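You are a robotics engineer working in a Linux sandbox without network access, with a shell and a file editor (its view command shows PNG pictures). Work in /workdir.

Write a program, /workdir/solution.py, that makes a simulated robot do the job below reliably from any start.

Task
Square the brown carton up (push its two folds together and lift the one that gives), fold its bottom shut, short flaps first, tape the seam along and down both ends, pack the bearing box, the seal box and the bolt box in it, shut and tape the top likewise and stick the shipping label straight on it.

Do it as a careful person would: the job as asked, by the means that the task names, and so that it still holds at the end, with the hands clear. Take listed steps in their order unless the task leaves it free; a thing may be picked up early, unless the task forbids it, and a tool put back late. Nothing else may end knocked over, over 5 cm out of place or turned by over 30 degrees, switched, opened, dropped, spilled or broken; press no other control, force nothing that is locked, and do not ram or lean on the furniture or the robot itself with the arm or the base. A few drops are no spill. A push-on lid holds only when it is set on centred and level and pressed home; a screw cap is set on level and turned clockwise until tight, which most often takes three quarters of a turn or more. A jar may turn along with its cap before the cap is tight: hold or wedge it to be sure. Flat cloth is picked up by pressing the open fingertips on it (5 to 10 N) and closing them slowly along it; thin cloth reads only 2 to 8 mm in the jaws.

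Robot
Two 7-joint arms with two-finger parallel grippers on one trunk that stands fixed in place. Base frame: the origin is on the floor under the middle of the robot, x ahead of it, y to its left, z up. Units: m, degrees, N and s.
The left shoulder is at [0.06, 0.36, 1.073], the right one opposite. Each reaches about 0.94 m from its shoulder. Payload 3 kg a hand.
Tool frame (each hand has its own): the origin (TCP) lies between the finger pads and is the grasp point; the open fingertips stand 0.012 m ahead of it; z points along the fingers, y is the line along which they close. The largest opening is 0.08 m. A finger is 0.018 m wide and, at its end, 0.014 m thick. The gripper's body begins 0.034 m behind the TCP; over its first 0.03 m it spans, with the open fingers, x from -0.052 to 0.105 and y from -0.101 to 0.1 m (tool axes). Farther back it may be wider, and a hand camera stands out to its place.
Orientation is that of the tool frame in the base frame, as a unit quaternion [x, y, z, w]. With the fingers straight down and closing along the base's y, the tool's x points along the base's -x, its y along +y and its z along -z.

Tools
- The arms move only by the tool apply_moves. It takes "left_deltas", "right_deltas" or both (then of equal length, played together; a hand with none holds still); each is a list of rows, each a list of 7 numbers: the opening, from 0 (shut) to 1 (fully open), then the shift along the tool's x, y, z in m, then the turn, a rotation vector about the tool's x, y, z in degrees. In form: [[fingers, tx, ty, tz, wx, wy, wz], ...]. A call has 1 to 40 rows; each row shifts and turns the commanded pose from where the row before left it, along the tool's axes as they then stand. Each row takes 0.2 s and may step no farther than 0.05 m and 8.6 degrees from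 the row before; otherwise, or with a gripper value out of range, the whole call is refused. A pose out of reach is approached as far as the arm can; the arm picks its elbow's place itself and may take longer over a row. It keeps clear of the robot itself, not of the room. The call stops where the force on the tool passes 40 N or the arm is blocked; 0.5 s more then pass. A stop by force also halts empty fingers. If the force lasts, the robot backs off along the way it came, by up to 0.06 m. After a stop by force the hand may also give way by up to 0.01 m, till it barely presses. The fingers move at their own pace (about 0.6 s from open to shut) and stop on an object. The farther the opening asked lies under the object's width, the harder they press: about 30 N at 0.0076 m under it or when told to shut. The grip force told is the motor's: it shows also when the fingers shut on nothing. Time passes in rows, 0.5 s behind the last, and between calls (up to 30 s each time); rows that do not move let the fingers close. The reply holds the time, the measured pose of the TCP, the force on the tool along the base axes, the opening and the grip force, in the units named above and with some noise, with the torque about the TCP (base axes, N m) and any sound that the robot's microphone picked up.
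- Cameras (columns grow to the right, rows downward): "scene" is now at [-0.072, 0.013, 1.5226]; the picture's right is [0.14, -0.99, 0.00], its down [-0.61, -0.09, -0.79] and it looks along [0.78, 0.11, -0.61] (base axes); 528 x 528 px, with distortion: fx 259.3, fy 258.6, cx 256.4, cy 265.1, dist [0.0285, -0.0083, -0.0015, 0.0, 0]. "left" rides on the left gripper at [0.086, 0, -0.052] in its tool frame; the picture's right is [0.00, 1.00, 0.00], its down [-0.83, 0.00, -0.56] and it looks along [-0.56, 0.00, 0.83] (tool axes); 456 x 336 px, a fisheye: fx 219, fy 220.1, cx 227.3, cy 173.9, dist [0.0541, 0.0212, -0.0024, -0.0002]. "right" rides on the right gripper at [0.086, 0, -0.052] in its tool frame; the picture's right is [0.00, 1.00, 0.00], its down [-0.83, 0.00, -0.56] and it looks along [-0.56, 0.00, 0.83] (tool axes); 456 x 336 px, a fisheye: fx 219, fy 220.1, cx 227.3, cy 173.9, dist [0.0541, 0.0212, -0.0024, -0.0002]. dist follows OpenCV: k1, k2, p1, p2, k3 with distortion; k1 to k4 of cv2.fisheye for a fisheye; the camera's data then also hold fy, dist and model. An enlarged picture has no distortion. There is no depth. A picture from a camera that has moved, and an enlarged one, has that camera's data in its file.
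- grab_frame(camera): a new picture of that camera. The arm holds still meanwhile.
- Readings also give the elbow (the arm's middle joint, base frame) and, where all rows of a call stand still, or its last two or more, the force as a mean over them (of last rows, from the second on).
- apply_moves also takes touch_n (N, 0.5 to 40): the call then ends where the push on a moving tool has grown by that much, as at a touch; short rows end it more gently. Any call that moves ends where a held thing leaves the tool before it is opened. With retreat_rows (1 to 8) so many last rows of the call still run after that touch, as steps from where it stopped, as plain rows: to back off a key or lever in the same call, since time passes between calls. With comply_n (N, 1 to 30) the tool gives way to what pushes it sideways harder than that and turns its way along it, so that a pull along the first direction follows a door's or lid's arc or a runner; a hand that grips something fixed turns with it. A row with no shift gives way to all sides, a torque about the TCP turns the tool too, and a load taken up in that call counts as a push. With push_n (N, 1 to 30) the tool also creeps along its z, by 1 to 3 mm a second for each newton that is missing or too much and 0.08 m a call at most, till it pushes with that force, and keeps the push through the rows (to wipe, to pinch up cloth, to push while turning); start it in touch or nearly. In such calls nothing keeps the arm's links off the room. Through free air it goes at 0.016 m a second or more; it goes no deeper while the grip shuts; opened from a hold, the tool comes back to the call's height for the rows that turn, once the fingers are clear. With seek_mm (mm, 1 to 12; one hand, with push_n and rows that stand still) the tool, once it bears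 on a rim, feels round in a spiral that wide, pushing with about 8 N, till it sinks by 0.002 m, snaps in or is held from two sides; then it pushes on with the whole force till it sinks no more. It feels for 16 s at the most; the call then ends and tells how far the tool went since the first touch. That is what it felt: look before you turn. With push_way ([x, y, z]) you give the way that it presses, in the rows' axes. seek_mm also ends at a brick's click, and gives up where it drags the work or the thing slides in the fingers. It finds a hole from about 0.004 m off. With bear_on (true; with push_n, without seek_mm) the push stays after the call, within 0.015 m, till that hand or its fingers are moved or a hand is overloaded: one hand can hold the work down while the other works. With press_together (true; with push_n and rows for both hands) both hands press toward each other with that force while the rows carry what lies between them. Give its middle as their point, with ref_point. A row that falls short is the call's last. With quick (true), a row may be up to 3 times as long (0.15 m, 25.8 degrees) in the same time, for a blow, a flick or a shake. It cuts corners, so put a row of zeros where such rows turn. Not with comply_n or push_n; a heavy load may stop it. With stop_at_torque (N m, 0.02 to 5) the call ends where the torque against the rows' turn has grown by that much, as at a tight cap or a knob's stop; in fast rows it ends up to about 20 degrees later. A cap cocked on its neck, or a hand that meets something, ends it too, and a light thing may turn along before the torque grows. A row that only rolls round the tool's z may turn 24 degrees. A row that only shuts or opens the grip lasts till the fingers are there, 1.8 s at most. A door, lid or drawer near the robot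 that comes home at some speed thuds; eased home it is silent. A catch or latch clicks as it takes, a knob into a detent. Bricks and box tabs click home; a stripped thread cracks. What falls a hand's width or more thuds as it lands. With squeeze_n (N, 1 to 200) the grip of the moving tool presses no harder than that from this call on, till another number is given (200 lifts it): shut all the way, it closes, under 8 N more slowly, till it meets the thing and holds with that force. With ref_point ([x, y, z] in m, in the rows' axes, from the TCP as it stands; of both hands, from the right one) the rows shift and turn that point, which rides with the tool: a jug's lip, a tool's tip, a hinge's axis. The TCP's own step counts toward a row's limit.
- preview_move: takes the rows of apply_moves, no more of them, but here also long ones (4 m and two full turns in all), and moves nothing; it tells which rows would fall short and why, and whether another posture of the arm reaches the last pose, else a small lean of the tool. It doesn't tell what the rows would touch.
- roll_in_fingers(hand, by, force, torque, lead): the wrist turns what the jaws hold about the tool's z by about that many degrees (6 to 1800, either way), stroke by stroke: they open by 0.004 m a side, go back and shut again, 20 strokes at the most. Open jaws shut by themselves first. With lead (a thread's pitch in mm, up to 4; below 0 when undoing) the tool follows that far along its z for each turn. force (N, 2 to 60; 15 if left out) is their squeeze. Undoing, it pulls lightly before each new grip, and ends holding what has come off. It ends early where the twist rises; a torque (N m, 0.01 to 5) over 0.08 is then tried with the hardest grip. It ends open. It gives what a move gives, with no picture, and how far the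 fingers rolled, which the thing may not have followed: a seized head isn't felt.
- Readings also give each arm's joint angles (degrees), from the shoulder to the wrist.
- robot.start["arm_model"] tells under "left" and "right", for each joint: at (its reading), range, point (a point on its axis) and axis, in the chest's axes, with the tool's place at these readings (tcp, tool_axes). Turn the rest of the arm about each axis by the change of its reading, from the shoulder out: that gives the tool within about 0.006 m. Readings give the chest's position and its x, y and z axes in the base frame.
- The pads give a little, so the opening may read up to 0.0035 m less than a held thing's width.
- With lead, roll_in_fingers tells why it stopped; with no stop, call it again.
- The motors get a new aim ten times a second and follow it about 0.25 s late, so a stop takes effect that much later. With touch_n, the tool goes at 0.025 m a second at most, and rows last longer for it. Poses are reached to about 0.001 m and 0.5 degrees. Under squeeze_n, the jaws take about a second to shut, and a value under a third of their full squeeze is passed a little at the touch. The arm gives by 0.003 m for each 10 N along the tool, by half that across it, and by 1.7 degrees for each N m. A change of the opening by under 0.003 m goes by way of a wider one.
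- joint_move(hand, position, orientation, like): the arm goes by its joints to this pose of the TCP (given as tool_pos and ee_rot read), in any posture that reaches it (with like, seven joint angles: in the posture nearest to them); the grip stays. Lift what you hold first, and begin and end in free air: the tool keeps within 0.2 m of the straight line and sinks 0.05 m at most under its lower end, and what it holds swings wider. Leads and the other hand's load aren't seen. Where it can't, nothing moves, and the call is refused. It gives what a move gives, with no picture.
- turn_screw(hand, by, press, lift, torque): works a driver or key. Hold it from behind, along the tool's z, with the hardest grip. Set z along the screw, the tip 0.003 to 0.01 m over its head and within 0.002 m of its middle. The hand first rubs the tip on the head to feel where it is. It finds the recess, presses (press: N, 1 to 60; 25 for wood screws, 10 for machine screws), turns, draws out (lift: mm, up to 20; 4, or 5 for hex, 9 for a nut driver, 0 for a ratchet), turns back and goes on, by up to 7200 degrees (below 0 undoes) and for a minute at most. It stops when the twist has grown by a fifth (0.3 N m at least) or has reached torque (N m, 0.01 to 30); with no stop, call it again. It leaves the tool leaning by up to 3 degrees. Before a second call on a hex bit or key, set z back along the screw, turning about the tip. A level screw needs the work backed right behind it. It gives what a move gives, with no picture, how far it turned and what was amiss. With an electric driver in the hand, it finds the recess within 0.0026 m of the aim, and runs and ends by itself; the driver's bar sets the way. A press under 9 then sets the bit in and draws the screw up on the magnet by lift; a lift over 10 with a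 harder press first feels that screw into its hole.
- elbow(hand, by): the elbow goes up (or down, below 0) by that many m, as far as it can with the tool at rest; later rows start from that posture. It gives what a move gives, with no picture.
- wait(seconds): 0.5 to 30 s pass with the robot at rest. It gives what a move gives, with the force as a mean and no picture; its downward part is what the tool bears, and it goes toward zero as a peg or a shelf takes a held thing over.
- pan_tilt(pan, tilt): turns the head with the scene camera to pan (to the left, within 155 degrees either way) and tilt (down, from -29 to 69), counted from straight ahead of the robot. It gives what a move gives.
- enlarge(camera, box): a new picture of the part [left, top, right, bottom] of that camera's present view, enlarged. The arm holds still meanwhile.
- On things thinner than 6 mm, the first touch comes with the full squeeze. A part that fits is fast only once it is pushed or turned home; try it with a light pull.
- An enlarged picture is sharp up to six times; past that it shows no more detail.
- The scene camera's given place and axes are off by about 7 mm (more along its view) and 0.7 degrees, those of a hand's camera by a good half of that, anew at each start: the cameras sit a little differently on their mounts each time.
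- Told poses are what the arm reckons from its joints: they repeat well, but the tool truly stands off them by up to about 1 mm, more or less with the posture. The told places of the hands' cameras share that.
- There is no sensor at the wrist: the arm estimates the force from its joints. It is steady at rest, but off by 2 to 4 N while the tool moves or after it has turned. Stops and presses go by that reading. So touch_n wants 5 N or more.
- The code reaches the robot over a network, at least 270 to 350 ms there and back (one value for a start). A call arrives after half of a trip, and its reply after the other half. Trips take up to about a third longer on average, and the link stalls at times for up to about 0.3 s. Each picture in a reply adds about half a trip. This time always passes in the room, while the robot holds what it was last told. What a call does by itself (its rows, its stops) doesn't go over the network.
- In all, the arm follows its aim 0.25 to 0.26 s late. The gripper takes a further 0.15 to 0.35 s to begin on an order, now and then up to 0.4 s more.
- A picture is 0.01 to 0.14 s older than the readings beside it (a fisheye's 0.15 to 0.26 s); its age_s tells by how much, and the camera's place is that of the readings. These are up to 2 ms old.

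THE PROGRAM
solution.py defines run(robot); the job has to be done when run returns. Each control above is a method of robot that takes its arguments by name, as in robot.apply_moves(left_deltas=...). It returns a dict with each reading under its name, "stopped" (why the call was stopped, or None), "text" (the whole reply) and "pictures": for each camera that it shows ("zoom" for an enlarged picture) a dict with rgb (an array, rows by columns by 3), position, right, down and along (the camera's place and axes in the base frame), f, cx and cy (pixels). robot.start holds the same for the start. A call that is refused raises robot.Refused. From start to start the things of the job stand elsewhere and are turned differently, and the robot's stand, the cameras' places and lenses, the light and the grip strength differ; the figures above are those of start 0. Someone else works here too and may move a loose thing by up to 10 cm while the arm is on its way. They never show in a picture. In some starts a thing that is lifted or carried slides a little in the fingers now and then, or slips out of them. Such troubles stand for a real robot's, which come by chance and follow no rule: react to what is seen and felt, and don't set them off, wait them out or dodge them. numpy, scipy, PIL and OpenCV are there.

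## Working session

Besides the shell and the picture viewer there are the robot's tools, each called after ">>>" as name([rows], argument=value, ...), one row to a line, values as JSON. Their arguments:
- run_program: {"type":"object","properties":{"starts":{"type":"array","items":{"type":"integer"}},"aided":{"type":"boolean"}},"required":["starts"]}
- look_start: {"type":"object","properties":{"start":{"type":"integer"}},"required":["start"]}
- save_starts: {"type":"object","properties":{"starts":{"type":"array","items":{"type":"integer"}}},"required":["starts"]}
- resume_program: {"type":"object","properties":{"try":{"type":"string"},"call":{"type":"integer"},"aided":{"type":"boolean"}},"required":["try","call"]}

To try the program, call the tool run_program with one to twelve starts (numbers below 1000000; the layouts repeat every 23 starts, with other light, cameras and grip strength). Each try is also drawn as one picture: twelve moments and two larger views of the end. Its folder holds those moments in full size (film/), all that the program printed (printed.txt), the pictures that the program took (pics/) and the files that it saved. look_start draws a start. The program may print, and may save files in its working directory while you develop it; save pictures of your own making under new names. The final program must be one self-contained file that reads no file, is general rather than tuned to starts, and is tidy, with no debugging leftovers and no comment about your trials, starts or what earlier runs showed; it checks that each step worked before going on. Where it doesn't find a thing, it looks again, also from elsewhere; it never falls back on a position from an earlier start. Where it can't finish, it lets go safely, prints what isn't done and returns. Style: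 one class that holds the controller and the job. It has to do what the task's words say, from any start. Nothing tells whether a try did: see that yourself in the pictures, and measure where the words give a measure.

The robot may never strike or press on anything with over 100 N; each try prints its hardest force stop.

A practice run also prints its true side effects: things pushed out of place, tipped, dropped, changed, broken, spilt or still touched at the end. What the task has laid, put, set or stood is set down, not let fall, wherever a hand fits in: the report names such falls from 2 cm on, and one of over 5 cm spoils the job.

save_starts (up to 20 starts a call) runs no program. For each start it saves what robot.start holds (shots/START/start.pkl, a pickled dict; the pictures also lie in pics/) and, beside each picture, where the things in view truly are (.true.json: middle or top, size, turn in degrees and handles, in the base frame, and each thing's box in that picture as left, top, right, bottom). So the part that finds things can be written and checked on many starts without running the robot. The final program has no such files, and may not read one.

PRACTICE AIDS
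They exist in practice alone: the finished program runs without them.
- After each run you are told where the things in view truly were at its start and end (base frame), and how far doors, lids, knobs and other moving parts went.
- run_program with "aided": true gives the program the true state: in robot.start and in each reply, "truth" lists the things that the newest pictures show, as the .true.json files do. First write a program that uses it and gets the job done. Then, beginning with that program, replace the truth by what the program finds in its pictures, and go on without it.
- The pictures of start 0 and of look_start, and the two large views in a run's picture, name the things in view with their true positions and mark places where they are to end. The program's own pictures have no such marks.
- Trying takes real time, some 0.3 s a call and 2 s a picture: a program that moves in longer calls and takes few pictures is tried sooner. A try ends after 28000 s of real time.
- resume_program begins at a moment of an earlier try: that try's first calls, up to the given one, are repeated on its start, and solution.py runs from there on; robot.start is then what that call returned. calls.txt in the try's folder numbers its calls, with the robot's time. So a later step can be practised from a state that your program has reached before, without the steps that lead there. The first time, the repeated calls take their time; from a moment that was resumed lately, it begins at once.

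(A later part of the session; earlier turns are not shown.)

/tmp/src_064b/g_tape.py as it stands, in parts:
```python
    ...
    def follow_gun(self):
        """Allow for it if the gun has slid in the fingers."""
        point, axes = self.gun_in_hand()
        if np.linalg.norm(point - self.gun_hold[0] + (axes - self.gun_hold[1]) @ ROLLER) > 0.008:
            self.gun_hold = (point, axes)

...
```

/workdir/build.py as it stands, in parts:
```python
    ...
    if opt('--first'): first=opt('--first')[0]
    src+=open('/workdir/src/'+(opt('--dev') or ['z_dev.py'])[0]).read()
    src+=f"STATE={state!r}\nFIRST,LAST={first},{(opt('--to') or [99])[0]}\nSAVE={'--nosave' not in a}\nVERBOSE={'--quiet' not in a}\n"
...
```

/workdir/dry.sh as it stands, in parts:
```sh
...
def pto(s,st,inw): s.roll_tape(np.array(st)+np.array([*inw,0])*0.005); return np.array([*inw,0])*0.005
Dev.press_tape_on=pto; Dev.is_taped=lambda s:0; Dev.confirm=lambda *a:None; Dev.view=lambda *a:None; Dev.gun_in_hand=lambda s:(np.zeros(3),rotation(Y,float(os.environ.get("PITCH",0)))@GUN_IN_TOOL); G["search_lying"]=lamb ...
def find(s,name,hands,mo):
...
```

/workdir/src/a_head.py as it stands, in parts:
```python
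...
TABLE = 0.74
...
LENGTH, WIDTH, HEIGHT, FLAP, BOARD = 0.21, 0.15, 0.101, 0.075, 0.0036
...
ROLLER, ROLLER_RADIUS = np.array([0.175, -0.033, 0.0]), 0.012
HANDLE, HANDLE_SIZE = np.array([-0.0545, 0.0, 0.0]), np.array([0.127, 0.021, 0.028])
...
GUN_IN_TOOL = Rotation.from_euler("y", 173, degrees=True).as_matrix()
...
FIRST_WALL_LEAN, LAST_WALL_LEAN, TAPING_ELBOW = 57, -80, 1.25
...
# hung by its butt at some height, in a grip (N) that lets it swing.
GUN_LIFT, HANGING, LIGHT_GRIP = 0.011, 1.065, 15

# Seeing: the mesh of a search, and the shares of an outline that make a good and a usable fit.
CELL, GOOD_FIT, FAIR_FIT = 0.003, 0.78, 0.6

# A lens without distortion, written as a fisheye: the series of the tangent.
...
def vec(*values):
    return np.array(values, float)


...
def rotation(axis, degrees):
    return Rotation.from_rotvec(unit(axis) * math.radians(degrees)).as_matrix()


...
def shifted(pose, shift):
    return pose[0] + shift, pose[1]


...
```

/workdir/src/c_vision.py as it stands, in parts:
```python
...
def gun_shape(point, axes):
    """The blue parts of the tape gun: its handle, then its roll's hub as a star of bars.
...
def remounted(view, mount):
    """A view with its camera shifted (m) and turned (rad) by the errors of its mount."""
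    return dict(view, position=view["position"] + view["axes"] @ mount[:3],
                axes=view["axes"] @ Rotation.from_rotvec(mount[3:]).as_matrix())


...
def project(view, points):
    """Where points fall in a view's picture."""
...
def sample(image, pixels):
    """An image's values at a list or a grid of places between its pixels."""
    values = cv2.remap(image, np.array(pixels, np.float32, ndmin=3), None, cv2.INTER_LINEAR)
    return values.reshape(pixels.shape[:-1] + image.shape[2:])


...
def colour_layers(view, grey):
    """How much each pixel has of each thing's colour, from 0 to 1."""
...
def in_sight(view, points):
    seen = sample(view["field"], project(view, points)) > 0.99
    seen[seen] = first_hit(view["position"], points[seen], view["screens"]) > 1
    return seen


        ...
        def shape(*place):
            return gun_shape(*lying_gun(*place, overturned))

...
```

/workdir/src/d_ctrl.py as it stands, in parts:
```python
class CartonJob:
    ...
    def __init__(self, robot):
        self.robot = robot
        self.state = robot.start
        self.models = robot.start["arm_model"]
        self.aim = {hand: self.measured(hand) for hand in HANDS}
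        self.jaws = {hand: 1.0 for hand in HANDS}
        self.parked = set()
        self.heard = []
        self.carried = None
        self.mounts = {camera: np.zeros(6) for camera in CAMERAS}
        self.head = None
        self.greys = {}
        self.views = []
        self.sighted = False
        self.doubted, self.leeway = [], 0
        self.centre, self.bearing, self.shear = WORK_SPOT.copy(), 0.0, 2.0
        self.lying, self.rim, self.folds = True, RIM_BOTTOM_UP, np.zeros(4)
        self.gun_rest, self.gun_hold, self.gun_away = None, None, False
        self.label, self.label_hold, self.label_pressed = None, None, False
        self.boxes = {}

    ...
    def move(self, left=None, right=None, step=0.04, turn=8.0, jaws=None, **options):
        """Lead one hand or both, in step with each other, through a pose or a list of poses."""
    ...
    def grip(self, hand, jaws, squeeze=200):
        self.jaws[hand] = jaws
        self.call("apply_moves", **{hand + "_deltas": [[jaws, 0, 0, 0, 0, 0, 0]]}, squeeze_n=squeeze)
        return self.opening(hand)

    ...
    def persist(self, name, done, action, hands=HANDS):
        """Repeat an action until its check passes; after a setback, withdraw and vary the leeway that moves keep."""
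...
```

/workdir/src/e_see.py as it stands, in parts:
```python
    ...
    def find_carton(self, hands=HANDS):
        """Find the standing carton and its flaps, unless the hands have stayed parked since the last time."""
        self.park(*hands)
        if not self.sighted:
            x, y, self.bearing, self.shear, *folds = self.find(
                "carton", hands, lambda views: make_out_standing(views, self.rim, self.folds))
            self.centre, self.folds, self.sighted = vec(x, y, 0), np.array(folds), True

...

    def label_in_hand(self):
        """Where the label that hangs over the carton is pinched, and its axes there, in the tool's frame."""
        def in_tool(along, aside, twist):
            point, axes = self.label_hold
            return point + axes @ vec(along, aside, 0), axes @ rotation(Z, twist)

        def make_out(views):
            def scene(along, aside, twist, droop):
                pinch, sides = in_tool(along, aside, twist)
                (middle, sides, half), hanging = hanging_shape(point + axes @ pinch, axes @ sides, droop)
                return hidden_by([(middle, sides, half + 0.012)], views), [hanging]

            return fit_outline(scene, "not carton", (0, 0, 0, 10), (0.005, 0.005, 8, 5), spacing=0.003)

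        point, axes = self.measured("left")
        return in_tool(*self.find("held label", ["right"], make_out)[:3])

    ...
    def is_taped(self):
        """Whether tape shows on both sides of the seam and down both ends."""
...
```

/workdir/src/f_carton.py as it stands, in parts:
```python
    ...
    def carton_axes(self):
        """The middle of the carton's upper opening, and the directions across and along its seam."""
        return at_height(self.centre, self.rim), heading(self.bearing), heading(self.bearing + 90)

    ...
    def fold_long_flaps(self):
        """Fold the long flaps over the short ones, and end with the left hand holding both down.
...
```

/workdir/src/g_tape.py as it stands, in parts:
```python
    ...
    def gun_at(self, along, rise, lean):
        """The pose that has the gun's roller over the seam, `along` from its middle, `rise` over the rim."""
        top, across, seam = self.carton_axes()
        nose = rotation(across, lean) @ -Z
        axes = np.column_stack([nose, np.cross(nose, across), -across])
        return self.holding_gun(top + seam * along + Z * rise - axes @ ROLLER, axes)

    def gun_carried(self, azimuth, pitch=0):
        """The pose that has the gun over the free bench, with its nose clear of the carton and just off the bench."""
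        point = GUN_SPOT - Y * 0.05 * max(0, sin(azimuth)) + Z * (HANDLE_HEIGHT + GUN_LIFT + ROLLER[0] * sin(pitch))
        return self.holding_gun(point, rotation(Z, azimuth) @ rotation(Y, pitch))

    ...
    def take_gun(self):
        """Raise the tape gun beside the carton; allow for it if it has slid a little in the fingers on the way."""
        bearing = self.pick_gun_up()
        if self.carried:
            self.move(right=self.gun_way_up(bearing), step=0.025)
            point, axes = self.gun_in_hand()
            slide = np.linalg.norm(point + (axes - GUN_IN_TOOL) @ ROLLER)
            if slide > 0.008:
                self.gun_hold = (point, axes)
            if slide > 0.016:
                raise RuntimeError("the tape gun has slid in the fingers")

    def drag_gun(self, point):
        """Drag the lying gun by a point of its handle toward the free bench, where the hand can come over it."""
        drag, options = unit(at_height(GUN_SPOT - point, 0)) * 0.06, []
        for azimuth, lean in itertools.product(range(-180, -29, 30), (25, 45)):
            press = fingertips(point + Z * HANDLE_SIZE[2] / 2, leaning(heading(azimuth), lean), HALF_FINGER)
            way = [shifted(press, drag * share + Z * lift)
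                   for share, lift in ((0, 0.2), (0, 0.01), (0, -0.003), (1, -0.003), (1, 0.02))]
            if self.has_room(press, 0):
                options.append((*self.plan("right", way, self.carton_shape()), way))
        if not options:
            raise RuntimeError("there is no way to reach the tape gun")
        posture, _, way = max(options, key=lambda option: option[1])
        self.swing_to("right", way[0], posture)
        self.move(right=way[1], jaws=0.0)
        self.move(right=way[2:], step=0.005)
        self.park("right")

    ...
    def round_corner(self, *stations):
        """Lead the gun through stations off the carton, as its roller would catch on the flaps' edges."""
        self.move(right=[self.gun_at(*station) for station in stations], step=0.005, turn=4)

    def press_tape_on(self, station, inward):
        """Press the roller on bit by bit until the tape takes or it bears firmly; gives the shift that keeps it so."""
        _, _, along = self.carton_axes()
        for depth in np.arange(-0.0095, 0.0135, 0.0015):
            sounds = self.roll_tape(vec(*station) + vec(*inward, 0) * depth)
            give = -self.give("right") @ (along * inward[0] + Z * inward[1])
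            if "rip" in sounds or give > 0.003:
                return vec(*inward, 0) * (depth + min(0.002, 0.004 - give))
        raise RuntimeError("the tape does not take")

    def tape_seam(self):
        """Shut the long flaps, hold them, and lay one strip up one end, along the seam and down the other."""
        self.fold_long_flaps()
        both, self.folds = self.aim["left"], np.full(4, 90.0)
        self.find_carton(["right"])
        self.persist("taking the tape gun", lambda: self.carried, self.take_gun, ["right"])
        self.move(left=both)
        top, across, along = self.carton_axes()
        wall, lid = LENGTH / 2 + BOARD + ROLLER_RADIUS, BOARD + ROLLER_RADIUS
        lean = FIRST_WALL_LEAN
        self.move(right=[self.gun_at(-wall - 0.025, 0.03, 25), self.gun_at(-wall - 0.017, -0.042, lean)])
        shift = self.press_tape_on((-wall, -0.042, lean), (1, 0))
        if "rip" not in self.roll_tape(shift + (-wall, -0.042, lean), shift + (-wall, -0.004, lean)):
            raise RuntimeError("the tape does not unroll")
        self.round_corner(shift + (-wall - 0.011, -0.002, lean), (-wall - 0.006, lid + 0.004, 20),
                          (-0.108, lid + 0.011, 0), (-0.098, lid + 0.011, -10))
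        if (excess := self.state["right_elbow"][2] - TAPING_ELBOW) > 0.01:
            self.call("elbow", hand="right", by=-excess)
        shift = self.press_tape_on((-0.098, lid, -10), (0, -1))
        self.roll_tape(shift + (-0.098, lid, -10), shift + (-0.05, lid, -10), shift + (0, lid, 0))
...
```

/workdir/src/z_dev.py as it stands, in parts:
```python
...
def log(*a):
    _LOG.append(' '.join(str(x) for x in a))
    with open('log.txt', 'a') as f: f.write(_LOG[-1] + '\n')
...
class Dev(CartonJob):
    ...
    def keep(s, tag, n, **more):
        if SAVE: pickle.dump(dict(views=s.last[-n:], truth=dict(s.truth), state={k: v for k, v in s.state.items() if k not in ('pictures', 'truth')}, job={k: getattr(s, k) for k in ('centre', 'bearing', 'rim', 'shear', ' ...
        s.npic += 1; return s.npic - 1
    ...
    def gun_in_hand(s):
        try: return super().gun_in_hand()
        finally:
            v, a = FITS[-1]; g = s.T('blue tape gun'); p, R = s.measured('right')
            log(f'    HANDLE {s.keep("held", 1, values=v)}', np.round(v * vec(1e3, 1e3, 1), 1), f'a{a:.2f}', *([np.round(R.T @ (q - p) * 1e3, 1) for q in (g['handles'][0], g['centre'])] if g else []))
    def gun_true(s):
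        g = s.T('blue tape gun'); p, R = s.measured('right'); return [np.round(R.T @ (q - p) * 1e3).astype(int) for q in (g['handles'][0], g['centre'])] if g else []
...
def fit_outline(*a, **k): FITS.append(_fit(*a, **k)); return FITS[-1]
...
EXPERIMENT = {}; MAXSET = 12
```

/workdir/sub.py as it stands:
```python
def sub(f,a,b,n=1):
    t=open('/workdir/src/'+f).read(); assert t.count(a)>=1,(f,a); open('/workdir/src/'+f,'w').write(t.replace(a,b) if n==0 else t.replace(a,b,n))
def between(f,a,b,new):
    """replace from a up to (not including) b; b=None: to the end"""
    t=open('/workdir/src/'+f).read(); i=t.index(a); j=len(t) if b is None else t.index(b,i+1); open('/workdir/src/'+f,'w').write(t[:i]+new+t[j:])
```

View /tmp/m.png

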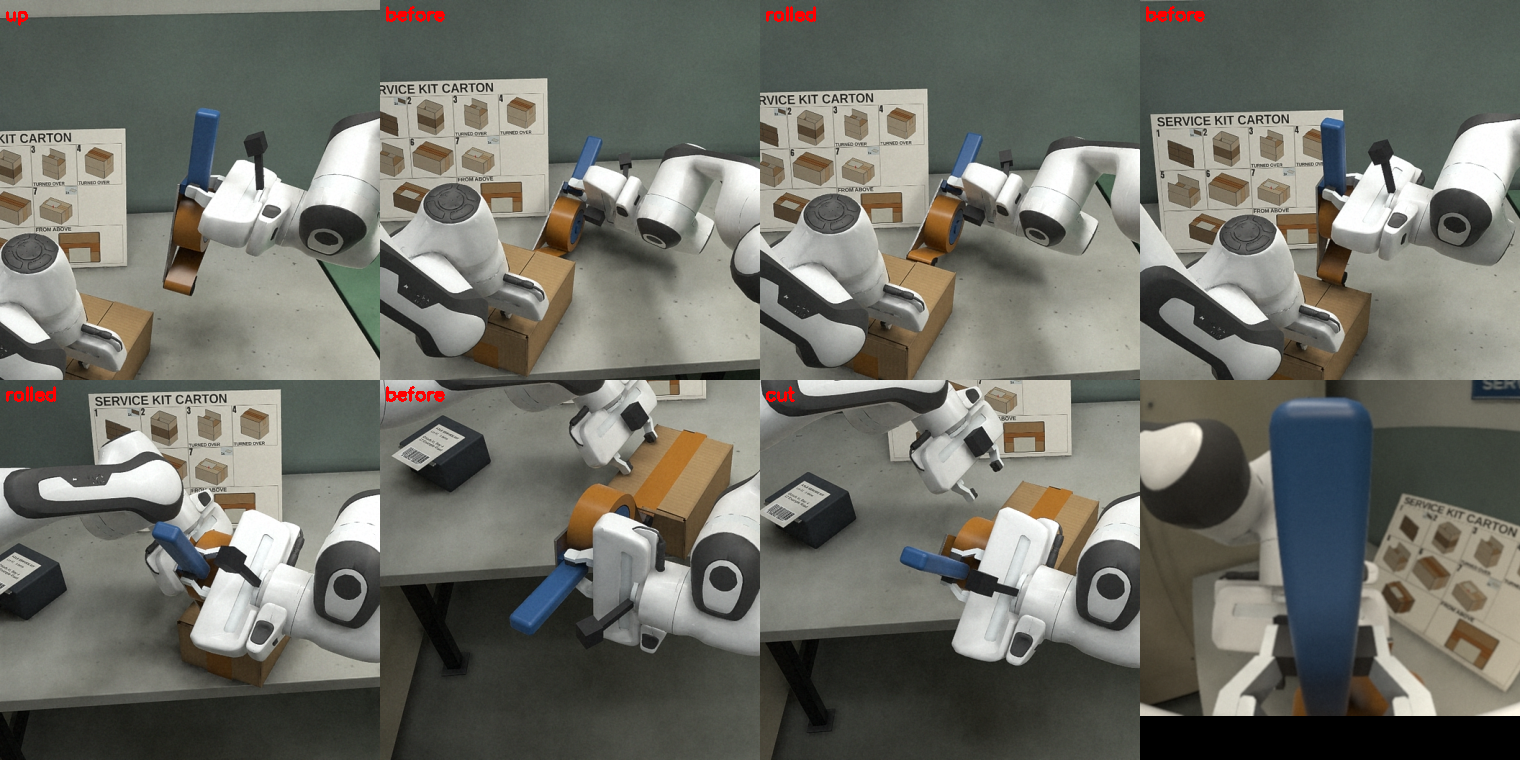

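```bash
cd /workdir && cat > dev/hold.py <<'P'
import pickle,glob,sys,time,runpy,numpy as np
src=''.join(open(f).read() for f in sorted(glob.glob('/workdir/src/[a-c]_*.py'))); exec(src)
np.set_printoptions(precision=1,suppress=True,linewidth=170)
def load(f):
    d=pickle.load(open(f,'rb')); vs=[]
    for v in d['views']:
        rows,columns=np.indices(v['rgb'].shape[:2]); aside,down=columns-v['centre'][0],rows-v['centre'][1]
        field=(np.hypot(aside,down)<245)&(down<158-0.0012*aside**2) if v['camera']!='scene' else np.ones(rows.shape)
        v=dict(v,rgb=np.float32(v['rgb']),field=np.float32(field)); vs.append(dict(v,**colour_layers(v,v['grey'])))
    s=d['state']; return vs,np.array(s['right_tool_pos']),Rotation.from_quat(s['right_ee_rot']).as_matrix(),d
def in_tool(x,z,p): return vec(x,0,z),rotation(Y,p)@GUN_IN_TOOL
def fit(views,point,axes,guess,**k):
    def scene(*v):
        g,s=in_tool(*v); return views,gun_shape(point+axes@g,axes@s)[:1]
    return fit_outline(scene,'tape gun',guess,(.005,.005,8),spacing=.003,**k)
def show(v,a):
    p,R=in_tool(*v); r=(p+(R-GUN_IN_TOOL)@ROLLER)*1e3; return f'{v[0]*1e3:5.1f} {v[1]*1e3:4.1f} {v[2]:4.1f} r{np.linalg.norm(r):4.1f} a{a:.2f}'
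if __name__=='__main__':
  for f in sorted(glob.glob(sys.argv[1])):
    vs,p,R,d=load(f); hand=[v for v in vs if v['camera']=='right']; head=[v for v in vs if v['camera']=='scene']; t=time.time()
    print(f.split('see_')[-1][:-4].ljust(17),*[show(*fit(v,p,R,np.zeros(3)))+' |' for v in (head,hand,vs)],f'{time.time()-t:.1f}')
P
python3 dev/hold.py 'runs/074_start70/see_*watch*.pkl'; grep -c HEARD runs/074_start70/log.txt; grep -E "HEARD|SNAP" runs/074_start70/log.txt | cut -c1-40 | tr '\n' ';' | sed 's/  */ /g'
```

```text
065_watchup        -4.5 -1.4  0.3 r 4.6 a0.98 |  -2.0  1.4 -2.1 r 5.2 a1.00 |  -4.4 -0.8  0.7 r 4.8 a0.95 | 0.1
066_watchbefore    -6.4 -1.6  1.5 r 7.6 a0.91 |  -4.7  2.4 -1.6 r 4.8 a1.00 |  -5.8 -0.5  2.0 r 8.5 a0.92 | 0.1
067_watchpressed   -5.0 -0.4  1.9 r 7.9 a0.91 |  -0.4  1.6 -2.2 r 5.2 a1.00 |  -4.7  0.2  2.2 r 8.6 a0.93 | 0.1
068_watchrolled    -5.0 -4.3 -0.1 r 6.8 a0.88 |  -0.2  1.0 -2.7 r 7.3 a1.00 |  -5.1 -2.4  1.0 r 5.5 a0.85 | 0.1
069_watchbefore    -4.8 -2.7 -0.4 r 6.1 a1.00 |  -1.5  1.2 -2.5 r 6.5 a1.00 |  -4.8 -1.6  0.2 r 5.0 a0.96 | 0.1
070_watchpressed   -4.8 -2.5 -0.2 r 5.6 a1.00 |  -2.2  1.9 -2.1 r 4.6 a1.00 |  -4.8 -1.6  0.3 r 4.9 a0.96 | 0.1
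071_watchrolled    -7.2 -2.9 -1.6 r10.2 a0.94 |  -2.8  1.4 -1.8 r 4.4 a1.00 |  -5.8 -0.4 -0.0 r 5.8 a0.91 | 0.1
072_watchbefore    -1.6 -2.6 -0.4 r 4.0 a1.00 |  -2.8  2.1 -1.5 r 3.3 a1.00 |  -1.6 -1.9 -0.0 r 2.4 a0.97 | 0.1
073_watchpressed   -1.1 -2.8 -0.3 r 3.7 a1.00 |  -2.4  1.8 -2.1 r 4.7 a1.00 |  -1.0 -2.1  0.1 r 2.0 a0.97 | 0.1
074_watchcut        1.1 -8.6 -3.3 r18.7 a1.00 |  -3.1  1.8 -1.5 r 3.7 a1.00 |  -4.2  2.1  1.3 r 7.8 a1.00 | 0.1
9
SNAP 65 up [58 1 7] [-35 18 -4];SNAP 66 before [57 1 7] [-36 19 -4]; HEARD 1 {'rip'} [58 0 8] [-35 18 ;SNAP 67 pressed [58 0 8] [-35 18 -4]; HEARD 2 {'rip'} [58 0 7] [-35 18 ;SNAP 68 rolled [58 0 8] [-35 18 -4];SNAP 69 before [58 0 8] [-35 17 -4]; HEARD 1 {'rip'} [58 0 8] [-35 18 ;SNAP 70 pressed [58 0 8] [-35 18 -4]; HEARD 4 {'rip'} [58 0 7] [-35 17 ; HEARD 5 {'rip'} [58 0 8] [-35 17 ;SNAP 71 rolled [58 0 8] [-35 17 -4];SNAP 72 before [57 0 8] [-36 17 -3]; HEARD 1 {'rip'} [58 -1 8] [-35 17 ;SNAP 73 pressed [58 -1 8] [-35 17 -3]; HEARD 2 {'rip'} [58 0 7] [-35 18 ; HEARD 2 {'rip'} [58 1 8] [-35 17 ; HEARD 1 {'snap'} [58 0 8] [-35 17;SNAP 74 cut [59 1 8] [-34 17 -4];
```

```bash
cd /workdir && cat > /tmp/h2.py <<'P'
exec(open('/workdir/dev/hold.py').read().split("if __name__")[0])
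def fit2(hand,head,point,axes,x,sp=.002,size=HANDLE_SIZE):
    def scene(x,z,p,*off):
        g,s=in_tool(x,z,p); m,A,h=gun_shape(point+axes@g,axes@s)[0]; return [hand,remounted(head,vec(*off,0,0,0,0))],[(m,A,size/2)]
    return fit_outline(scene,'tape gun',(x,0,0,0,0),(.01,.005,8,sp,sp),spacing=.003)
for f in sorted(glob.glob(sys.argv[1])):
    (hand,head),p,R,d=load(f); o=[]
    for size in (HANDLE_SIZE,HANDLE_SIZE-(0,.001,0),HANDLE_SIZE-(0,.001,.002)):
        v,a=fit2(hand,head,p,R,0,size=size); o.append(show(v[:3],a)+f' {v[3:]*1e3}'.ljust(13))
    print(f.split('see_')[-1][:-4].ljust(17),' | '.join(o))
P
python3 /tmp/h2.py 'runs/074_start70/see_*watch*.pkl'; cat runs/073_start115/printed.txt | head -20
```

```text
065_watchup        -4.1  2.2  0.4 r 5.4 a0.97 [-3.1 -1.3]  |  -2.2  1.2  0.4 r 3.5 a0.97 [-1.7 -2.7]  |  -1.7  0.0 -0.0 r 1.7 a0.94 [-0.6 -2.8] 
066_watchbefore    -7.2  3.6  1.5 r11.2 a0.94 [-4.9 -1.1]  |  -5.2  2.6  1.7 r 9.7 a0.96 [-2.9 -2.1]  |  -5.9  1.9  2.2 r10.8 a0.98 [-1.7 -0.9] 
067_watchpressed   -4.6  3.3  1.9 r10.6 a0.96 [-3.  -1.6]  |  -3.7  2.7  2.1 r10.0 a0.95 [-2.  -2.1]  |  -4.9  2.4  3.1 r13.1 a0.97 [-0.9 -0.4] 
068_watchrolled    -2.0  1.4 -0.0 r 2.4 a0.98 [-3.7 -4.3]  |  -1.9  1.1  0.2 r 2.6 a0.99 [-3.  -4.1]  |  -2.7  0.8  0.7 r 4.3 a0.99 [-1.9 -2.8] 
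069_watchbefore    -3.1  1.7 -0.3 r 3.1 a0.99 [-3.7 -2.7]  |  -1.3  0.8 -0.1 r 1.3 a0.99 [-2.4 -3.7]  |  -1.7  0.1 -0.2 r 1.8 a0.81 [-1.1 -3. ] 
070_watchpressed   -3.9  2.5 -0.2 r 4.3 a1.00 [-4.4 -2.2]  |  -1.4  1.2 -0.1 r 1.7 a1.00 [-2.9 -3.7]  |  -1.6  0.3 -0.3 r 1.6 a0.84 [-1.5 -3.1] 
071_watchrolled    -5.2  2.1 -1.0 r 4.9 a0.98 [-4.1 -1.9]  |  -0.9  0.2 -0.8 r 2.4 a0.97 [-3.3 -2.8]  |   1.9 -1.6 -1.5 r 6.7 a0.96 [-3.  -3.3] 
072_watchbefore    -1.4  1.6 -0.4 r 1.3 a0.99 [-3.7 -1. ]  |   0.6  0.5 -0.4 r 1.1 a0.99 [-3.6  0.7]  |   1.1 -0.6 -1.1 r 4.3 a0.84 [-3.1  1.2] 
073_watchpressed   -0.4  1.0 -0.2 r 0.5 a0.99 [-3.7 -0.5]  |   1.3  0.1 -0.3 r 1.6 a0.99 [-3.6  0.8]  |   1.5 -0.8 -1.1 r 4.5 a0.85 [-3.  1.]   
074_watchcut       -5.8  2.7 -0.4 r 5.8 a0.99 [-2.5 -1.8]  |  -0.4  0.3 -0.9 r 2.4 a1.00 [-3.2 -1.8]  |   1.2 -1.2 -1.5 r 6.0 a1.00 [-2.7 -1.6] 
t 1118.2
left_tool_pos [0.7018, 0.0089, 0.8827]
right_tool_pos [0.6883, -0.0784, 1.0374]
right_ee_rot [0.575, 0.327, 0.651, -0.372]
left_force [2.2, 0.5, 0.7]
right_force [2.2, 1.6, -5.2]
right_opening 0.022
{'name': 'brown carton', 'centre': [0.369, -0.004, 0.052], 'size': [0.21, 0.101, 0.004], 'yaw': 13.0, 'tilt': 90, 'foot_top_z': [0.002, 0.103]}
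{'name': 'blue tape gun', 'centre': [0.706, -0.084, 0.973], 'size': [0.307, 0.125, 0.058], 'yaw': 78.0, 'tilt': 91, 'foot_top_z': [0.819, 1.127], 'handles': [[0.69, -0.077, 1.067]]}
{'name': 'brown carton', 'centre': [0.369, -0.004, 0.052], 'size': [0.21, 0.101, 0.004], 'yaw': 13.0, 'tilt': 90, 'foot_top_z': [0.002, 0.103]}
{'name': 'blue tape gun', 'centre': [0.706, -0.084, 0.973], 'size': [0.307, 0.125, 0.058], 'yaw': 78.0, 'tilt': 91, 'foot_top_z': [0.819, 1.127], 'handles': [[0.69, -0.077, 1.067]]}
{'name': 'blue tape gun', 'centre': [0.706, -0.084, 0.973], 'size': [0.307, 0.125, 0.058], 'yaw': 77.0, 'tilt': 91, 'foot_top_z': [0.819, 1.127], 'handles': [[0.69, -0.077, 1.067]]}
```

```bash
cd /workdir && cat > /tmp/e.py <<'E'
from sub import *
sub('d_ctrl.py', 'self.gun_rest, self.gun_hold, self.gun_away = None, None, False', 'self.gun_rest, self.gun_away, self.gun_hold, self.gun_shift = None, False, None, 0.0')
sub('e_see.py', '''    def label_in_hand(self):
''', '''    def handle_shift(self):
        """How far toward its nose the held gun sits, by the ends of its handle in the hand's own picture."""
        view, (point, axes) = self.view("right"), self.measured("right")
        along, shifts = np.arange(-0.11, 0.05, 0.001), np.arange(-0.02, 0.09, 0.001)
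        back = [[(x, y, HANDLE_SIZE[2] / 2) for x in along] for y in (0, -0.005, 0.005)]
        points = point + back @ (axes @ GUN_IN_TOOL).T
        pixels = project(view, points)
        weights = in_sight(view, points[0]) * np.gradient(pixels[0, :, 1])
        covered = np.abs(along - HANDLE[0] - shifts[:, None]) < HANDLE_SIZE[0] / 2
        return shifts[np.argmax(covered * weights @ (sample(view["tape gun"], pixels).max(axis=0) - 0.5))]

    def label_in_hand(self):
''')
sub('g_tape.py', '''            point, axes = self.gun_in_hand()
            slide = np''', '''            self.gun_shift = self.handle_shift()
            point, axes = self.gun_in_hand()
            slide = np''')
sub('g_tape.py', '''    def drag_gun(self, point):
''', '''    def follow_gun(self):
        """Make up for it if the gun has slid along its handle since the last look, and tell whether it has."""
        slide = self.handle_shift() - self.gun_shift
        if abs(slide) < NOTABLE_SLIDE:
            return False
        print("The tape gun has slid in the fingers; allowing for it.")
        point, axes = self.gun_hold
        self.gun_hold, self.gun_shift = (point + axes[:, 0] * slide, axes), self.gun_shift + slide
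        self.move(right=shifted(self.aim["right"], self.aim["right"][1] @ axes[:, 0] * -slide), step=0.005)
        return True

    def drag_gun(self, point):
''')
sub('g_tape.py', '''        self.move(right=[self.gun_at(*station) for station in stations], step=0.005, turn=4)
''', '''        for station in stations:
            self.follow_gun()
            self.move(right=self.gun_at(*station), step=0.005, turn=4)
        self.follow_gun()
''')
sub('g_tape.py', '''            if "rip" in sounds or give > 0.003:
''', '''            if ("rip" in sounds or give > 0.003) and not self.follow_gun():
''')
sub('g_tape.py', '''        self.move(right=[self.gun_at(-wall - 0.025, 0.03, 25), self.gun_at(-wall - 0.017, -0.042, lean)])
''', '''        self.move(right=self.gun_at(-wall - 0.03, 0.04, 25))
        self.round_corner((-wall - 0.03, -0.025, lean), (-wall - 0.014, -0.042, lean))
''')
sub('g_tape.py', '''            if slide > 0.008:
''', '''            if slide > NOTABLE_SLIDE:
''')
sub('g_tape.py', '''            if slide > 0.016:
''', '''            if slide > 2 * NOTABLE_SLIDE:
''')
sub('a_head.py', '''GUN_LIFT, HANGING, LIGHT_GRIP = 0.011, 1.065, 15
''', '''GUN_LIFT, HANGING, LIGHT_GRIP = 0.011, 1.065, 15

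# From this far on, a slide of the gun in the fingers is allowed for.
NOTABLE_SLIDE = 0.008
''')
sub('z_dev.py', '''    def gun_true(s):''', '''    def handle_shift(s):
        if s.dry: return 0.0
        v = super().handle_shift(); log(f'    SHIFT {s.keep("shift", 1)} {v*1e3:.0f} ref {s.gun_shift*1e3:.0f}', *s.gun_true()[:1]); return v
    def gun_true(s):''')
E
PYTHONPATH=. python3 /tmp/e.py && cat > /tmp/h3.py <<'P'
exec(open('/workdir/dev/hold.py').read().split("if __name__")[0])
import textwrap,re
s=open('/workdir/src/e_see.py').read(); exec(textwrap.dedent(s[s.index('    def handle_shift'):s.index('    def label_in_hand')]))
class J:
    def view(s,c): return s.v
    def measured(s,h): return s.p
j=J(); o=[]
for f in sorted(glob.glob(sys.argv[1])):
    vs,p,R,d=load(f); j.v=[v for v in vs if v['camera']=='right'][0]; j.p=(p,R); o.append(round(handle_shift(j)*1e3))
print(o)
P
python3 /tmp/h3.py 'runs/074_start70/see_*watch*.pkl'; cat runs/073_start115/pics/552_right.json | tr -d ' \n' | cut -c1-600
```

```text
[-1, -1, -3, -2, -2, -2, -1, -2, -2, -1]
{"position":[0.6576,-0.132,1.1168],"right":[0.8601,-0.51,-0.0031],"down":[-0.2343,-0.3898,-0.8906],"along":[0.453,0.7667,-0.4549],"f":219.0,"cx":227.3,"cy":173.9,"fy":220.1,"dist":[0.0541,0.0212,-0.0024,-0.0002],"model":"fisheye","age_s":0.185}
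```

```bash
cd /workdir && cat > exp/x10.py <<'E'
SLIDE = 0.028
def slide_test(job):
    tg = job.take_gun
    def take():
        tg(); up = job.aim['right']; low = job.gun_carried(job.bearing - 180, 90)
        job.move(right=low); job.move(right=shifted(low, -Z * 0.028), step=0.003); log('ON TABLE', job.state['right_force'])
        job.grip('right', 0.31); job.move(right=shifted(low, Z * (SLIDE - 0.028)), step=0.005); job.grip('right', 0.0)
        job.move(right=up); job.view('scene', up[0]); log('SLID', *job.gun_true())
    job.take_gun = take
    job.find_carton(); job.tape_seam(); del job.take_gun
    log('TAPED', job.is_taped(), job.truth.get('blue tape gun'), job.gun_rest)
EXPERIMENT[13] = EXPERIMENT[3] = slide_test
E
./build.py --from 068_start70 13 --to 13 --exp exp/x10.py --quiet; sed -i 's/Dev.press_tape_on=pto;/Dev.press_tape_on=pto;/' dry.sh
```

```text
resume 068_start70 call ['380', '832.9', 's', 'apply_moves']
```

>>> resume_program(try="068_start70", call=380, aided=true)

```text
start 70: the program ran to its end; ended at 958 s after 55 calls; force stops 0; side effects: pk carton back top is still touched; pk carton front top is still touched; pk gun is still touched; picture: runs/075_start70/film.png
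truly, at the start (base frame, m): brown carton middle [0.667, 0.077, 0.742], turned -89.0 degrees; bearing box middle [0.609, 0.339, 0.752], turned -65.0 degrees; brown carton inside top [0.622, 0.076, 0.818], turned -89.0 degrees; seal box middle [0.66, 0.25, 0.75], turned -120.0 degrees; bolt box middle [0.894, 0.223, 0.757], turned -91.0 degrees; shipping label middle [0.788, 0.394, 0.815], turned -128.0 degrees; brown carton back bottom flap middle [0.581, -0.075, 0.751], turned to 0.0 degrees (shut 90.0, open 0.0); brown carton back wall middle [0.67, -0.073, 0.751], turned to 178.0 degrees (shut 90.0, open 0.0); brown carton front bottom flap middle [0.578, 0.075, 0.742], turned to 0.0 degrees (shut 90.0, open 0.0); brown carton left bottom flap middle [0.582, 0.105, 0.748], turned to 0.0 degrees (shut 90.0, open 0.0); brown carton left wall middle [0.666, 0.107, 0.748], turned to 2.0 degrees (shut 90.0, open 0.0); brown carton back top flap middle [0.758, -0.072, 0.751], turned to 0.0 degrees (shut 90.0, open 0.0); label feeder middle [0.808, 0.378, 0.777], turned -128.0 degrees; brown carton front top flap middle [0.756, 0.078, 0.742], turned to 0.0 degrees (shut 90.0, open 0.0); brown carton left top flap middle [0.751, 0.108, 0.748], turned to 0.0 degrees (shut 90.0, open 0.0)
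truly, at the end (base frame, m): brown carton middle [0.624, -0.129, 0.792], turned 150.0 degrees; bolt box middle [0.664, -0.054, 0.804], turned 60.0 degrees; shipping label middle [0.788, 0.394, 0.815], turned -128.0 degrees; brown carton right top flap middle [0.602, -0.025, 0.839], turned to 89.7 degrees (shut 90.0, open 0.0); brown carton right wall middle [0.568, -0.008, 0.792], turned to 87.5 degrees (shut 90.0, open 0.0); brown carton back top flap middle [0.677, -0.026, 0.843], turned to 90.0 degrees (shut 90.0, open 0.0); brown carton front top flap middle [0.644, -0.096, 0.843], turned to 90.0 degrees (shut 90.0, open 0.0); blue tape gun middle [0.91, -0.21, 0.86], turned 150.0 degrees; brown carton back wall middle [0.696, 0.007, 0.792], turned to 92.5 degrees (shut 90.0, open 0.0); brown carton back bottom flap middle [0.677, -0.026, 0.742], turned to 90.0 degrees (shut 90.0, open 0.0); brown carton left top flap middle [0.719, -0.097, 0.839], turned to 89.7 degrees (shut 90.0, open 0.0); brown carton left bottom flap middle [0.719, -0.097, 0.745], turned to 89.7 degrees (shut 90.0, open 0.0); brown carton left wall middle [0.753, -0.115, 0.792], turned to 87.5 degrees (shut 90.0, open 0.0); leaflet middle [1.1, 0.033, 0.873], turned -91.0 degrees
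truly, parts that move: brown carton back bottom flap turns from 90 (shut) to 0 (open) degrees: 0 at the start, 0 to 90 on the way, 90 at the end; brown carton back wall turns from 90 (shut) to 0 (open) degrees: 178 at the start, 92.5 to 178 on the way, 92.5 at the end; brown carton front bottom flap turns from 90 (shut) to 0 (open) degrees: 0 at the start, 0 to 90 on the way, 90 at the end; brown carton left bottom flap turns from 90 (shut) to 0 (open) degrees: 0 at the start, 0 to 89.7 on the way, 89.7 at the end; brown carton left wall turns from 90 (shut) to 0 (open) degrees: 2 at the start, 2 to 87.5 on the way, 87.5 at the end; brown carton back top flap turns from 90 (shut) to 0 (open) degrees: 0 at the start, -16.7 to 90.2 on the way, 90 at the end; brown carton front top flap turns from 90 (shut) to 0 (open) degrees: 0 at the start, -15 to 90.4 on the way, 90 at the end; brown carton left top flap turns from 90 (shut) to 0 (open) degrees: 0 at the start, 0 to 93.4 on the way, 89.7 at the end
The tape gun has slid in the fingers; allowing for it.
```

```bash
cd /workdir && tail -32 runs/075_start70/log.txt | cut -c1-170
```

```text
  fold_long_flap:1280  t898 | l [594 -23 859] e[-0.3 -0.3  3.7] F[-1  4  7] o36 
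  fold_long_flap:1281  t900 | r [ 671 -169  916] e[-0.4  0.5  0. ] F[ 0 -3  0] o48 
  park:832             t901 | r [ 672 -170 1014] e[ 0.2 -0.   0.6] F[-2 -1 -1] o48 
  park:840             t906 | r [ 713 -222 1094] e[0.2 0.1 0.2] F[-2 -2  0] o80 
    SEE 61 carton [660 -62  60  86  90  93  90  90] a0.99 err [-0. -1. -0. -4.  0.  3.  0.  1.] cpu 0.7
  overlook:976         jm right [ 5 25 -7 84  2 83 -1]
    SEE 62 tape gun [ 785 -360   36    0] a0.97 err [-1. -1.  0.] cpu 0.5
    plan right [-14  43  23  69 -20  77 -27] margin 18 cpu 0.5
  grip_gun:1348        jm right [-13  43  22  69 -19  78 -27]
  grip_gun:1349        t915 | r [ 784 -360  850] e[-0.3  0.5  0.9] F[-2  0  2] o64 
    CONF 63 tape gun [ 0. -0.] a1.00
  grip_gun:1351        t918 | r [ 784 -360  769] e[-0.4  0.2  0. ] F[0 1 0] o64 
  grip_gun:1352        t920 | r [ 784 -360  769] e[-0.4 -0.3 -0.1] F[0 2 0] o22 
  pick_gun_up:1375     t922 | r [ 784 -360  780] e[-0.6  0.4 -0.1] F[ 0 -1 -4] o22 
  take_gun:1382        t930 | r [ 740 -240 1080] e[-0.3 -0.4 -0.4] F[ 1 -3 -5] o22 
    SHIFT 64 -1 ref 0 [58  1  7]
    HANDLE 65 [-4.8 -1.6  0.3] a0.98 [58.   0.7  6.8] [-35.4  17.5  -4.1]
  take:1930            t933 | r [ 720 -360  954] e[ 0.1 -0.3 -0.5] F[ 1 -3 -5] o22 
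  take:1930            t936 | r [ 720 -359  929] e[0.4 1.  1.9] F[ 2 -3  3] o22 
ON TABLE [2.1, -2.6, 2.8]
  take:1931            t938 | r [ 720 -359  928] e[-0.1  0.8  1.2] F[ 2 -2  0] o26 
  take:1931            t940 | r [ 720 -360  954] e[ 0.  -0.3 -0.8] F[ 1 -2 -6] o26 
  take:1931            t942 | r [ 720 -360  956] e[-0.5  0.3  0.7] F[ 1 -3 -2] o25 
  take:1932            t944 | r [ 740 -240 1080] e[-0.4  0.2 -0.1] F[ 0 -3 -6] o22 
SLID [21  0  3] [-71  17  -9]
  tape_seam:1499       t946 | l [594 -24 860] e[-0.1 -0.6  4. ] F[-3  3  8] o36 
  tape_seam:1503       t948 | r [ 880 -192 1028] e[ 0.5 -0.6 -0.7] F[ 2 -3 -3] o22 
    SHIFT 66 36 ref -1 [21 -1  3]
  follow_gun:1399      t951 | r [ 892 -199 1062] e[-0.5 -0.1  0.4] F[ 2 -2 -5] o22 
      TEXT ['right hand out of reach, approached as far as the arm can: row 34 (row 34: the arm is stretched; short by 0.007 m and 1.0 degrees)']
  round_corner:1480    t958 | r [ 953 -234  915] e[0. 0. 0.] F[ 1 -1 -6] o22 
FAILED RuntimeError('a pose was out of reach')
```

```bash
cd /workdir && cat > /tmp/e.py <<'E'
from sub import *
between('g_tape.py', '''        self.fold_long_flaps()
        both,''', '''        shift = self.press_tape_on((-wall, -0.042''', '''        def bring_gun():
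            self.take_gun()
            if self.carried:
                self.move(left=both)
                self.move(right=self.gun_at(-wall - 0.025, 0.04, 25))
                self.round_corner((-wall - 0.02, -0.042, lean))

        wall, lid, lean = LENGTH / 2 + BOARD + ROLLER_RADIUS, BOARD + ROLLER_RADIUS, FIRST_WALL_LEAN
        self.fold_long_flaps()
        both, self.folds = self.aim["left"], np.full(4, 90.0)
        self.find_carton(["right"])
        self.persist("taking the tape gun", lambda: self.carried, bring_gun, ["right"])
        top, across, along = self.carton_axes()
''')
E
cat sub.py; PYTHONPATH=. python3 /tmp/e.py; sed -n '/def tape_seam/,/rip/p' src/g_tape.py; sed -i 's/^SLIDE = .*/SLIDE = 0.028/' exp/x10.py; ./build.py --from 068_start70 13 --to 13 --exp exp/x10.py --quiet
```

```text
def sub(f,a,b,n=1):
    t=open('/workdir/src/'+f).read(); assert t.count(a)>=1,(f,a); open('/workdir/src/'+f,'w').write(t.replace(a,b) if n==0 else t.replace(a,b,n))
def between(f,a,b,new):
    """replace from a up to (not including) b; b=None: to the end"""
    t=open('/workdir/src/'+f).read(); i=t.index(a); j=len(t) if b is None else t.index(b,i+1); open('/workdir/src/'+f,'w').write(t[:i]+new+t[j:])
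    def tape_seam(self):
        """Shut the long flaps, hold them, and lay one strip up one end, along the seam and down the other."""
resume 068_start70 call ['380', '832.9', 's', 'apply_moves']
```

>>> resume_program(try="068_start70", call=380, aided=true)

```text
start 70: the program ran to its end; ended at 1149 s after 171 calls; force stops 0; side effects: pk carton back top is still touched; pk carton front top is still touched; picture: runs/076_start70/film.png
truly, at the start (base frame, m): brown carton middle [0.667, 0.077, 0.742], turned -89.0 degrees; bearing box middle [0.609, 0.339, 0.752], turned -65.0 degrees; brown carton inside top [0.622, 0.076, 0.818], turned -89.0 degrees; seal box middle [0.66, 0.25, 0.75], turned -120.0 degrees; bolt box middle [0.894, 0.223, 0.757], turned -91.0 degrees; shipping label middle [0.788, 0.394, 0.815], turned -128.0 degrees; brown carton back bottom flap middle [0.581, -0.075, 0.751], turned to 0.0 degrees (shut 90.0, open 0.0); brown carton back wall middle [0.67, -0.073, 0.751], turned to 178.0 degrees (shut 90.0, open 0.0); brown carton front bottom flap middle [0.578, 0.075, 0.742], turned to 0.0 degrees (shut 90.0, open 0.0); brown carton left bottom flap middle [0.582, 0.105, 0.748], turned to 0.0 degrees (shut 90.0, open 0.0); brown carton left wall middle [0.666, 0.107, 0.748], turned to 2.0 degrees (shut 90.0, open 0.0); brown carton back top flap middle [0.758, -0.072, 0.751], turned to 0.0 degrees (shut 90.0, open 0.0); label feeder middle [0.808, 0.378, 0.777], turned -128.0 degrees; brown carton front top flap middle [0.756, 0.078, 0.742], turned to 0.0 degrees (shut 90.0, open 0.0); brown carton left top flap middle [0.751, 0.108, 0.748], turned to 0.0 degrees (shut 90.0, open 0.0)
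truly, at the end (base frame, m): brown carton middle [0.624, -0.129, 0.792], turned 150.0 degrees; bolt box middle [0.664, -0.055, 0.804], turned 60.0 degrees; shipping label middle [0.788, 0.394, 0.815], turned -128.0 degrees; brown carton right top flap middle [0.602, -0.025, 0.839], turned to 89.6 degrees (shut 90.0, open 0.0); brown carton right wall middle [0.568, -0.007, 0.792], turned to 87.5 degrees (shut 90.0, open 0.0); brown carton back top flap middle [0.677, -0.026, 0.846], turned to 85.1 degrees (shut 90.0, open 0.0); brown carton front top flap middle [0.643, -0.096, 0.846], turned to 85.1 degrees (shut 90.0, open 0.0); brown carton back wall middle [0.696, 0.006, 0.792], turned to 92.5 degrees (shut 90.0, open 0.0); brown carton left top flap middle [0.719, -0.098, 0.839], turned to 89.6 degrees (shut 90.0, open 0.0); brown carton back bottom flap middle [0.677, -0.027, 0.742], turned to 90.0 degrees (shut 90.0, open 0.0); brown carton left bottom flap middle [0.719, -0.098, 0.745], turned to 89.7 degrees (shut 90.0, open 0.0); brown carton left wall middle [0.752, -0.115, 0.792], turned to 87.5 degrees (shut 90.0, open 0.0); blue tape gun middle [0.77, -0.382, 0.789], turned 151.0 degrees
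truly, parts that move: brown carton back bottom flap turns from 90 (shut) to 0 (open) degrees: 0 at the start, 0 to 90 on the way, 90 at the end; brown carton back wall turns from 90 (shut) to 0 (open) degrees: 178 at the start, 92.5 to 178 on the way, 92.5 at the end; brown carton front bottom flap turns from 90 (shut) to 0 (open) degrees: 0 at the start, 0 to 90 on the way, 90 at the end; brown carton left bottom flap turns from 90 (shut) to 0 (open) degrees: 0 at the start, 0 to 89.7 on the way, 89.7 at the end; brown carton left wall turns from 90 (shut) to 0 (open) degrees: 2 at the start, 2 to 87.5 on the way, 87.5 at the end; brown carton back top flap turns from 90 (shut) to 0 (open) degrees: 0 at the start, -16.7 to 90.1 on the way, 85.1 at the end; brown carton front top flap turns from 90 (shut) to 0 (open) degrees: 0 at the start, -15 to 90.3 on the way, 85.1 at the end; brown carton left top flap turns from 90 (shut) to 0 (open) degrees: 0 at the start, 0 to 93.7 on the way, 89.6 at the end
Setback in taking the tape gun: stopped in row 6 (right hand): the held thing left the tool; the commanded pose is now the measured one
Setback in taking the tape gun: the tape gun is not to be seen
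Setback in taking the tape gun: the tape gun is not to be seen
Setback in taking the tape gun: the tape gun is not to be seen
Setback in taking the tape gun: the tape gun is not to be seen
Setback in taking the tape gun: the tape gun is not to be seen
Setback in taking the tape gun: the tape gun is not to be seen
Setback in taking the tape gun: the tape gun is not to be seen
```

```bash
cd /workdir && sed -n '/^SLID/,$p' runs/076_start70/log.txt | grep -v roll_tape | grep -v press_tape | cut -c1-150 | head -70; grep -c press_tape runs/076_start70/log.txt
```

```text
0
```

```bash
cd /workdir && sed -n '/HANDLE/,$p' runs/076_start70/log.txt | cut -c1-190 | head -24; ls runs/076_start70/pics | tail -5; tail -3 runs/076_start70/calls.txt
```

```text
    HANDLE 65 [-3.9 -1.6  0.2] a0.99 [58.  -0.3  7.1] [-34.3  17.3  -4.3]
  take:1933            t936 | r [ 720 -360  955] e[ 0.2  0.4 -0.4] F[ 1 -3 -4] o22 
  take:1933            t939 | r [ 720 -360  928] e[0.4 0.2 1.4] F[ 2 -3  1] o22 
ON TABLE [1.7, -3.0, 0.7]
  take:1934            t941 | r [ 720 -360  928] e[0.2 0.1 0.8] F[ 2 -2 -1] o26 
      TEXT ['stopped in row 6 (right hand): the held thing left the tool; the commanded pose is now the measured one']
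  take:1934            t944 | r [ 720 -360  955] e[0. 0. 0.] F[ 1 -4 -4] o39 
SETBACK RuntimeError('stopped in row 6 (right hand): the held thing left the tool; the commanded pose is now the measured one') {'left': [20, 31, 14, 116, -29, 15, 27], 'right': [-52, 45, 40
      TEXT ['stopped in row 4 (right hand): the held thing left the tool; the commanded pose is now the measured one']
  lay_gun_down:1452    t946 | r [ 720 -359 1053] e[0. 0. 0.] F[ 1 -2 -1] o25 
  withdraw:855         t947 | r [ 720 -360 1052] e[-0.2 -1.1 -0.9] F[ 1 -3  0] o37 
  withdraw:856         t948 | r [ 710 -377 1069] e[-0.5 -1.4 -1.6] F[ 1 -1  0] o37 
  park:840             t955 | r [ 713 -221 1094] e[0.2 0.4 0.3] F[-1  0  1] o80 
  overlook:976         jm right [ 4 25 -5 84  2 83 -1]
    SEE! 66 tape gun [ 805 -467   51    0] a0.12 err [   7.  -69. -100.] cpu 0.5
  find:933             t960 | r [ 630 -360 1090] e[ 0.2  0.4 -0.3] F[0 0 0] o80 
    SEE! 67 tape gun [ 839 -474   76    0] a0.15 err [ 41. -76. -75.] cpu 0.5
  find:937             t963 | r [ 700 -360 1060] e[ 0.3 -0.3  0.3] F[1 0 1] o80 
  find:933             t964 | r [ 770 -360 1041] e[0.1 0.3 0.8] F[-1 -1  1] o80 
    SEE! 68 tape gun [ 808 -481   58    0] a0.10 err [ 10. -83. -93.] cpu 0.4
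  find:937             t966 | r [ 700 -360 1060] e[0.1 0.3 0.2] F[0 0 0] o80 
  find:933             t968 | r [ 701 -280 1040] e[ 0.7 -0.4  0.2] F[0 0 1] o80 
    SEE! 69 tape gun [ 902 -410  157    0] a0.08 err [103. -12.   6.] cpu 0.4
  find:937             t970 | r [ 700 -360 1061] e[0.2 0.3 0.7] F[-1  0  0] o80 
598_right.png
601_right.json
601_right.png
605_right.json
605_right.png
549 1143.5 s apply_moves
550 1145.3 s apply_moves
551 1148.7 s joint_move
```

```bash
cd /workdir && python3 - <<'P'
import pickle,cv2,numpy as np,glob
ims=[pickle.load(open(f'runs/076_start70/see_0{k}_tapegun.pkl','rb'))['views'][0]['rgb'] for k in (66,69)]
ims=[cv2.resize(i,None,fx=1.6,fy=1.6,interpolation=cv2.INTER_CUBIC) for i in ims]
cv2.imwrite('/tmp/m.png',np.hstack(ims)[...,::-1]); print(pickle.load(open('runs/076_start70/see_069_tapegun.pkl','rb'))['truth']['blue tape gun'])
P
```

```text
{'name': 'blue tape gun', 'centre': [0.77, -0.382, 0.789], 'size': [0.307, 0.125, 0.058], 'yaw': 151.0, 'tilt': 90, 'foot_top_z': [0.676, 0.903], 'handles': [[0.851, -0.427, 0.772]]}
```

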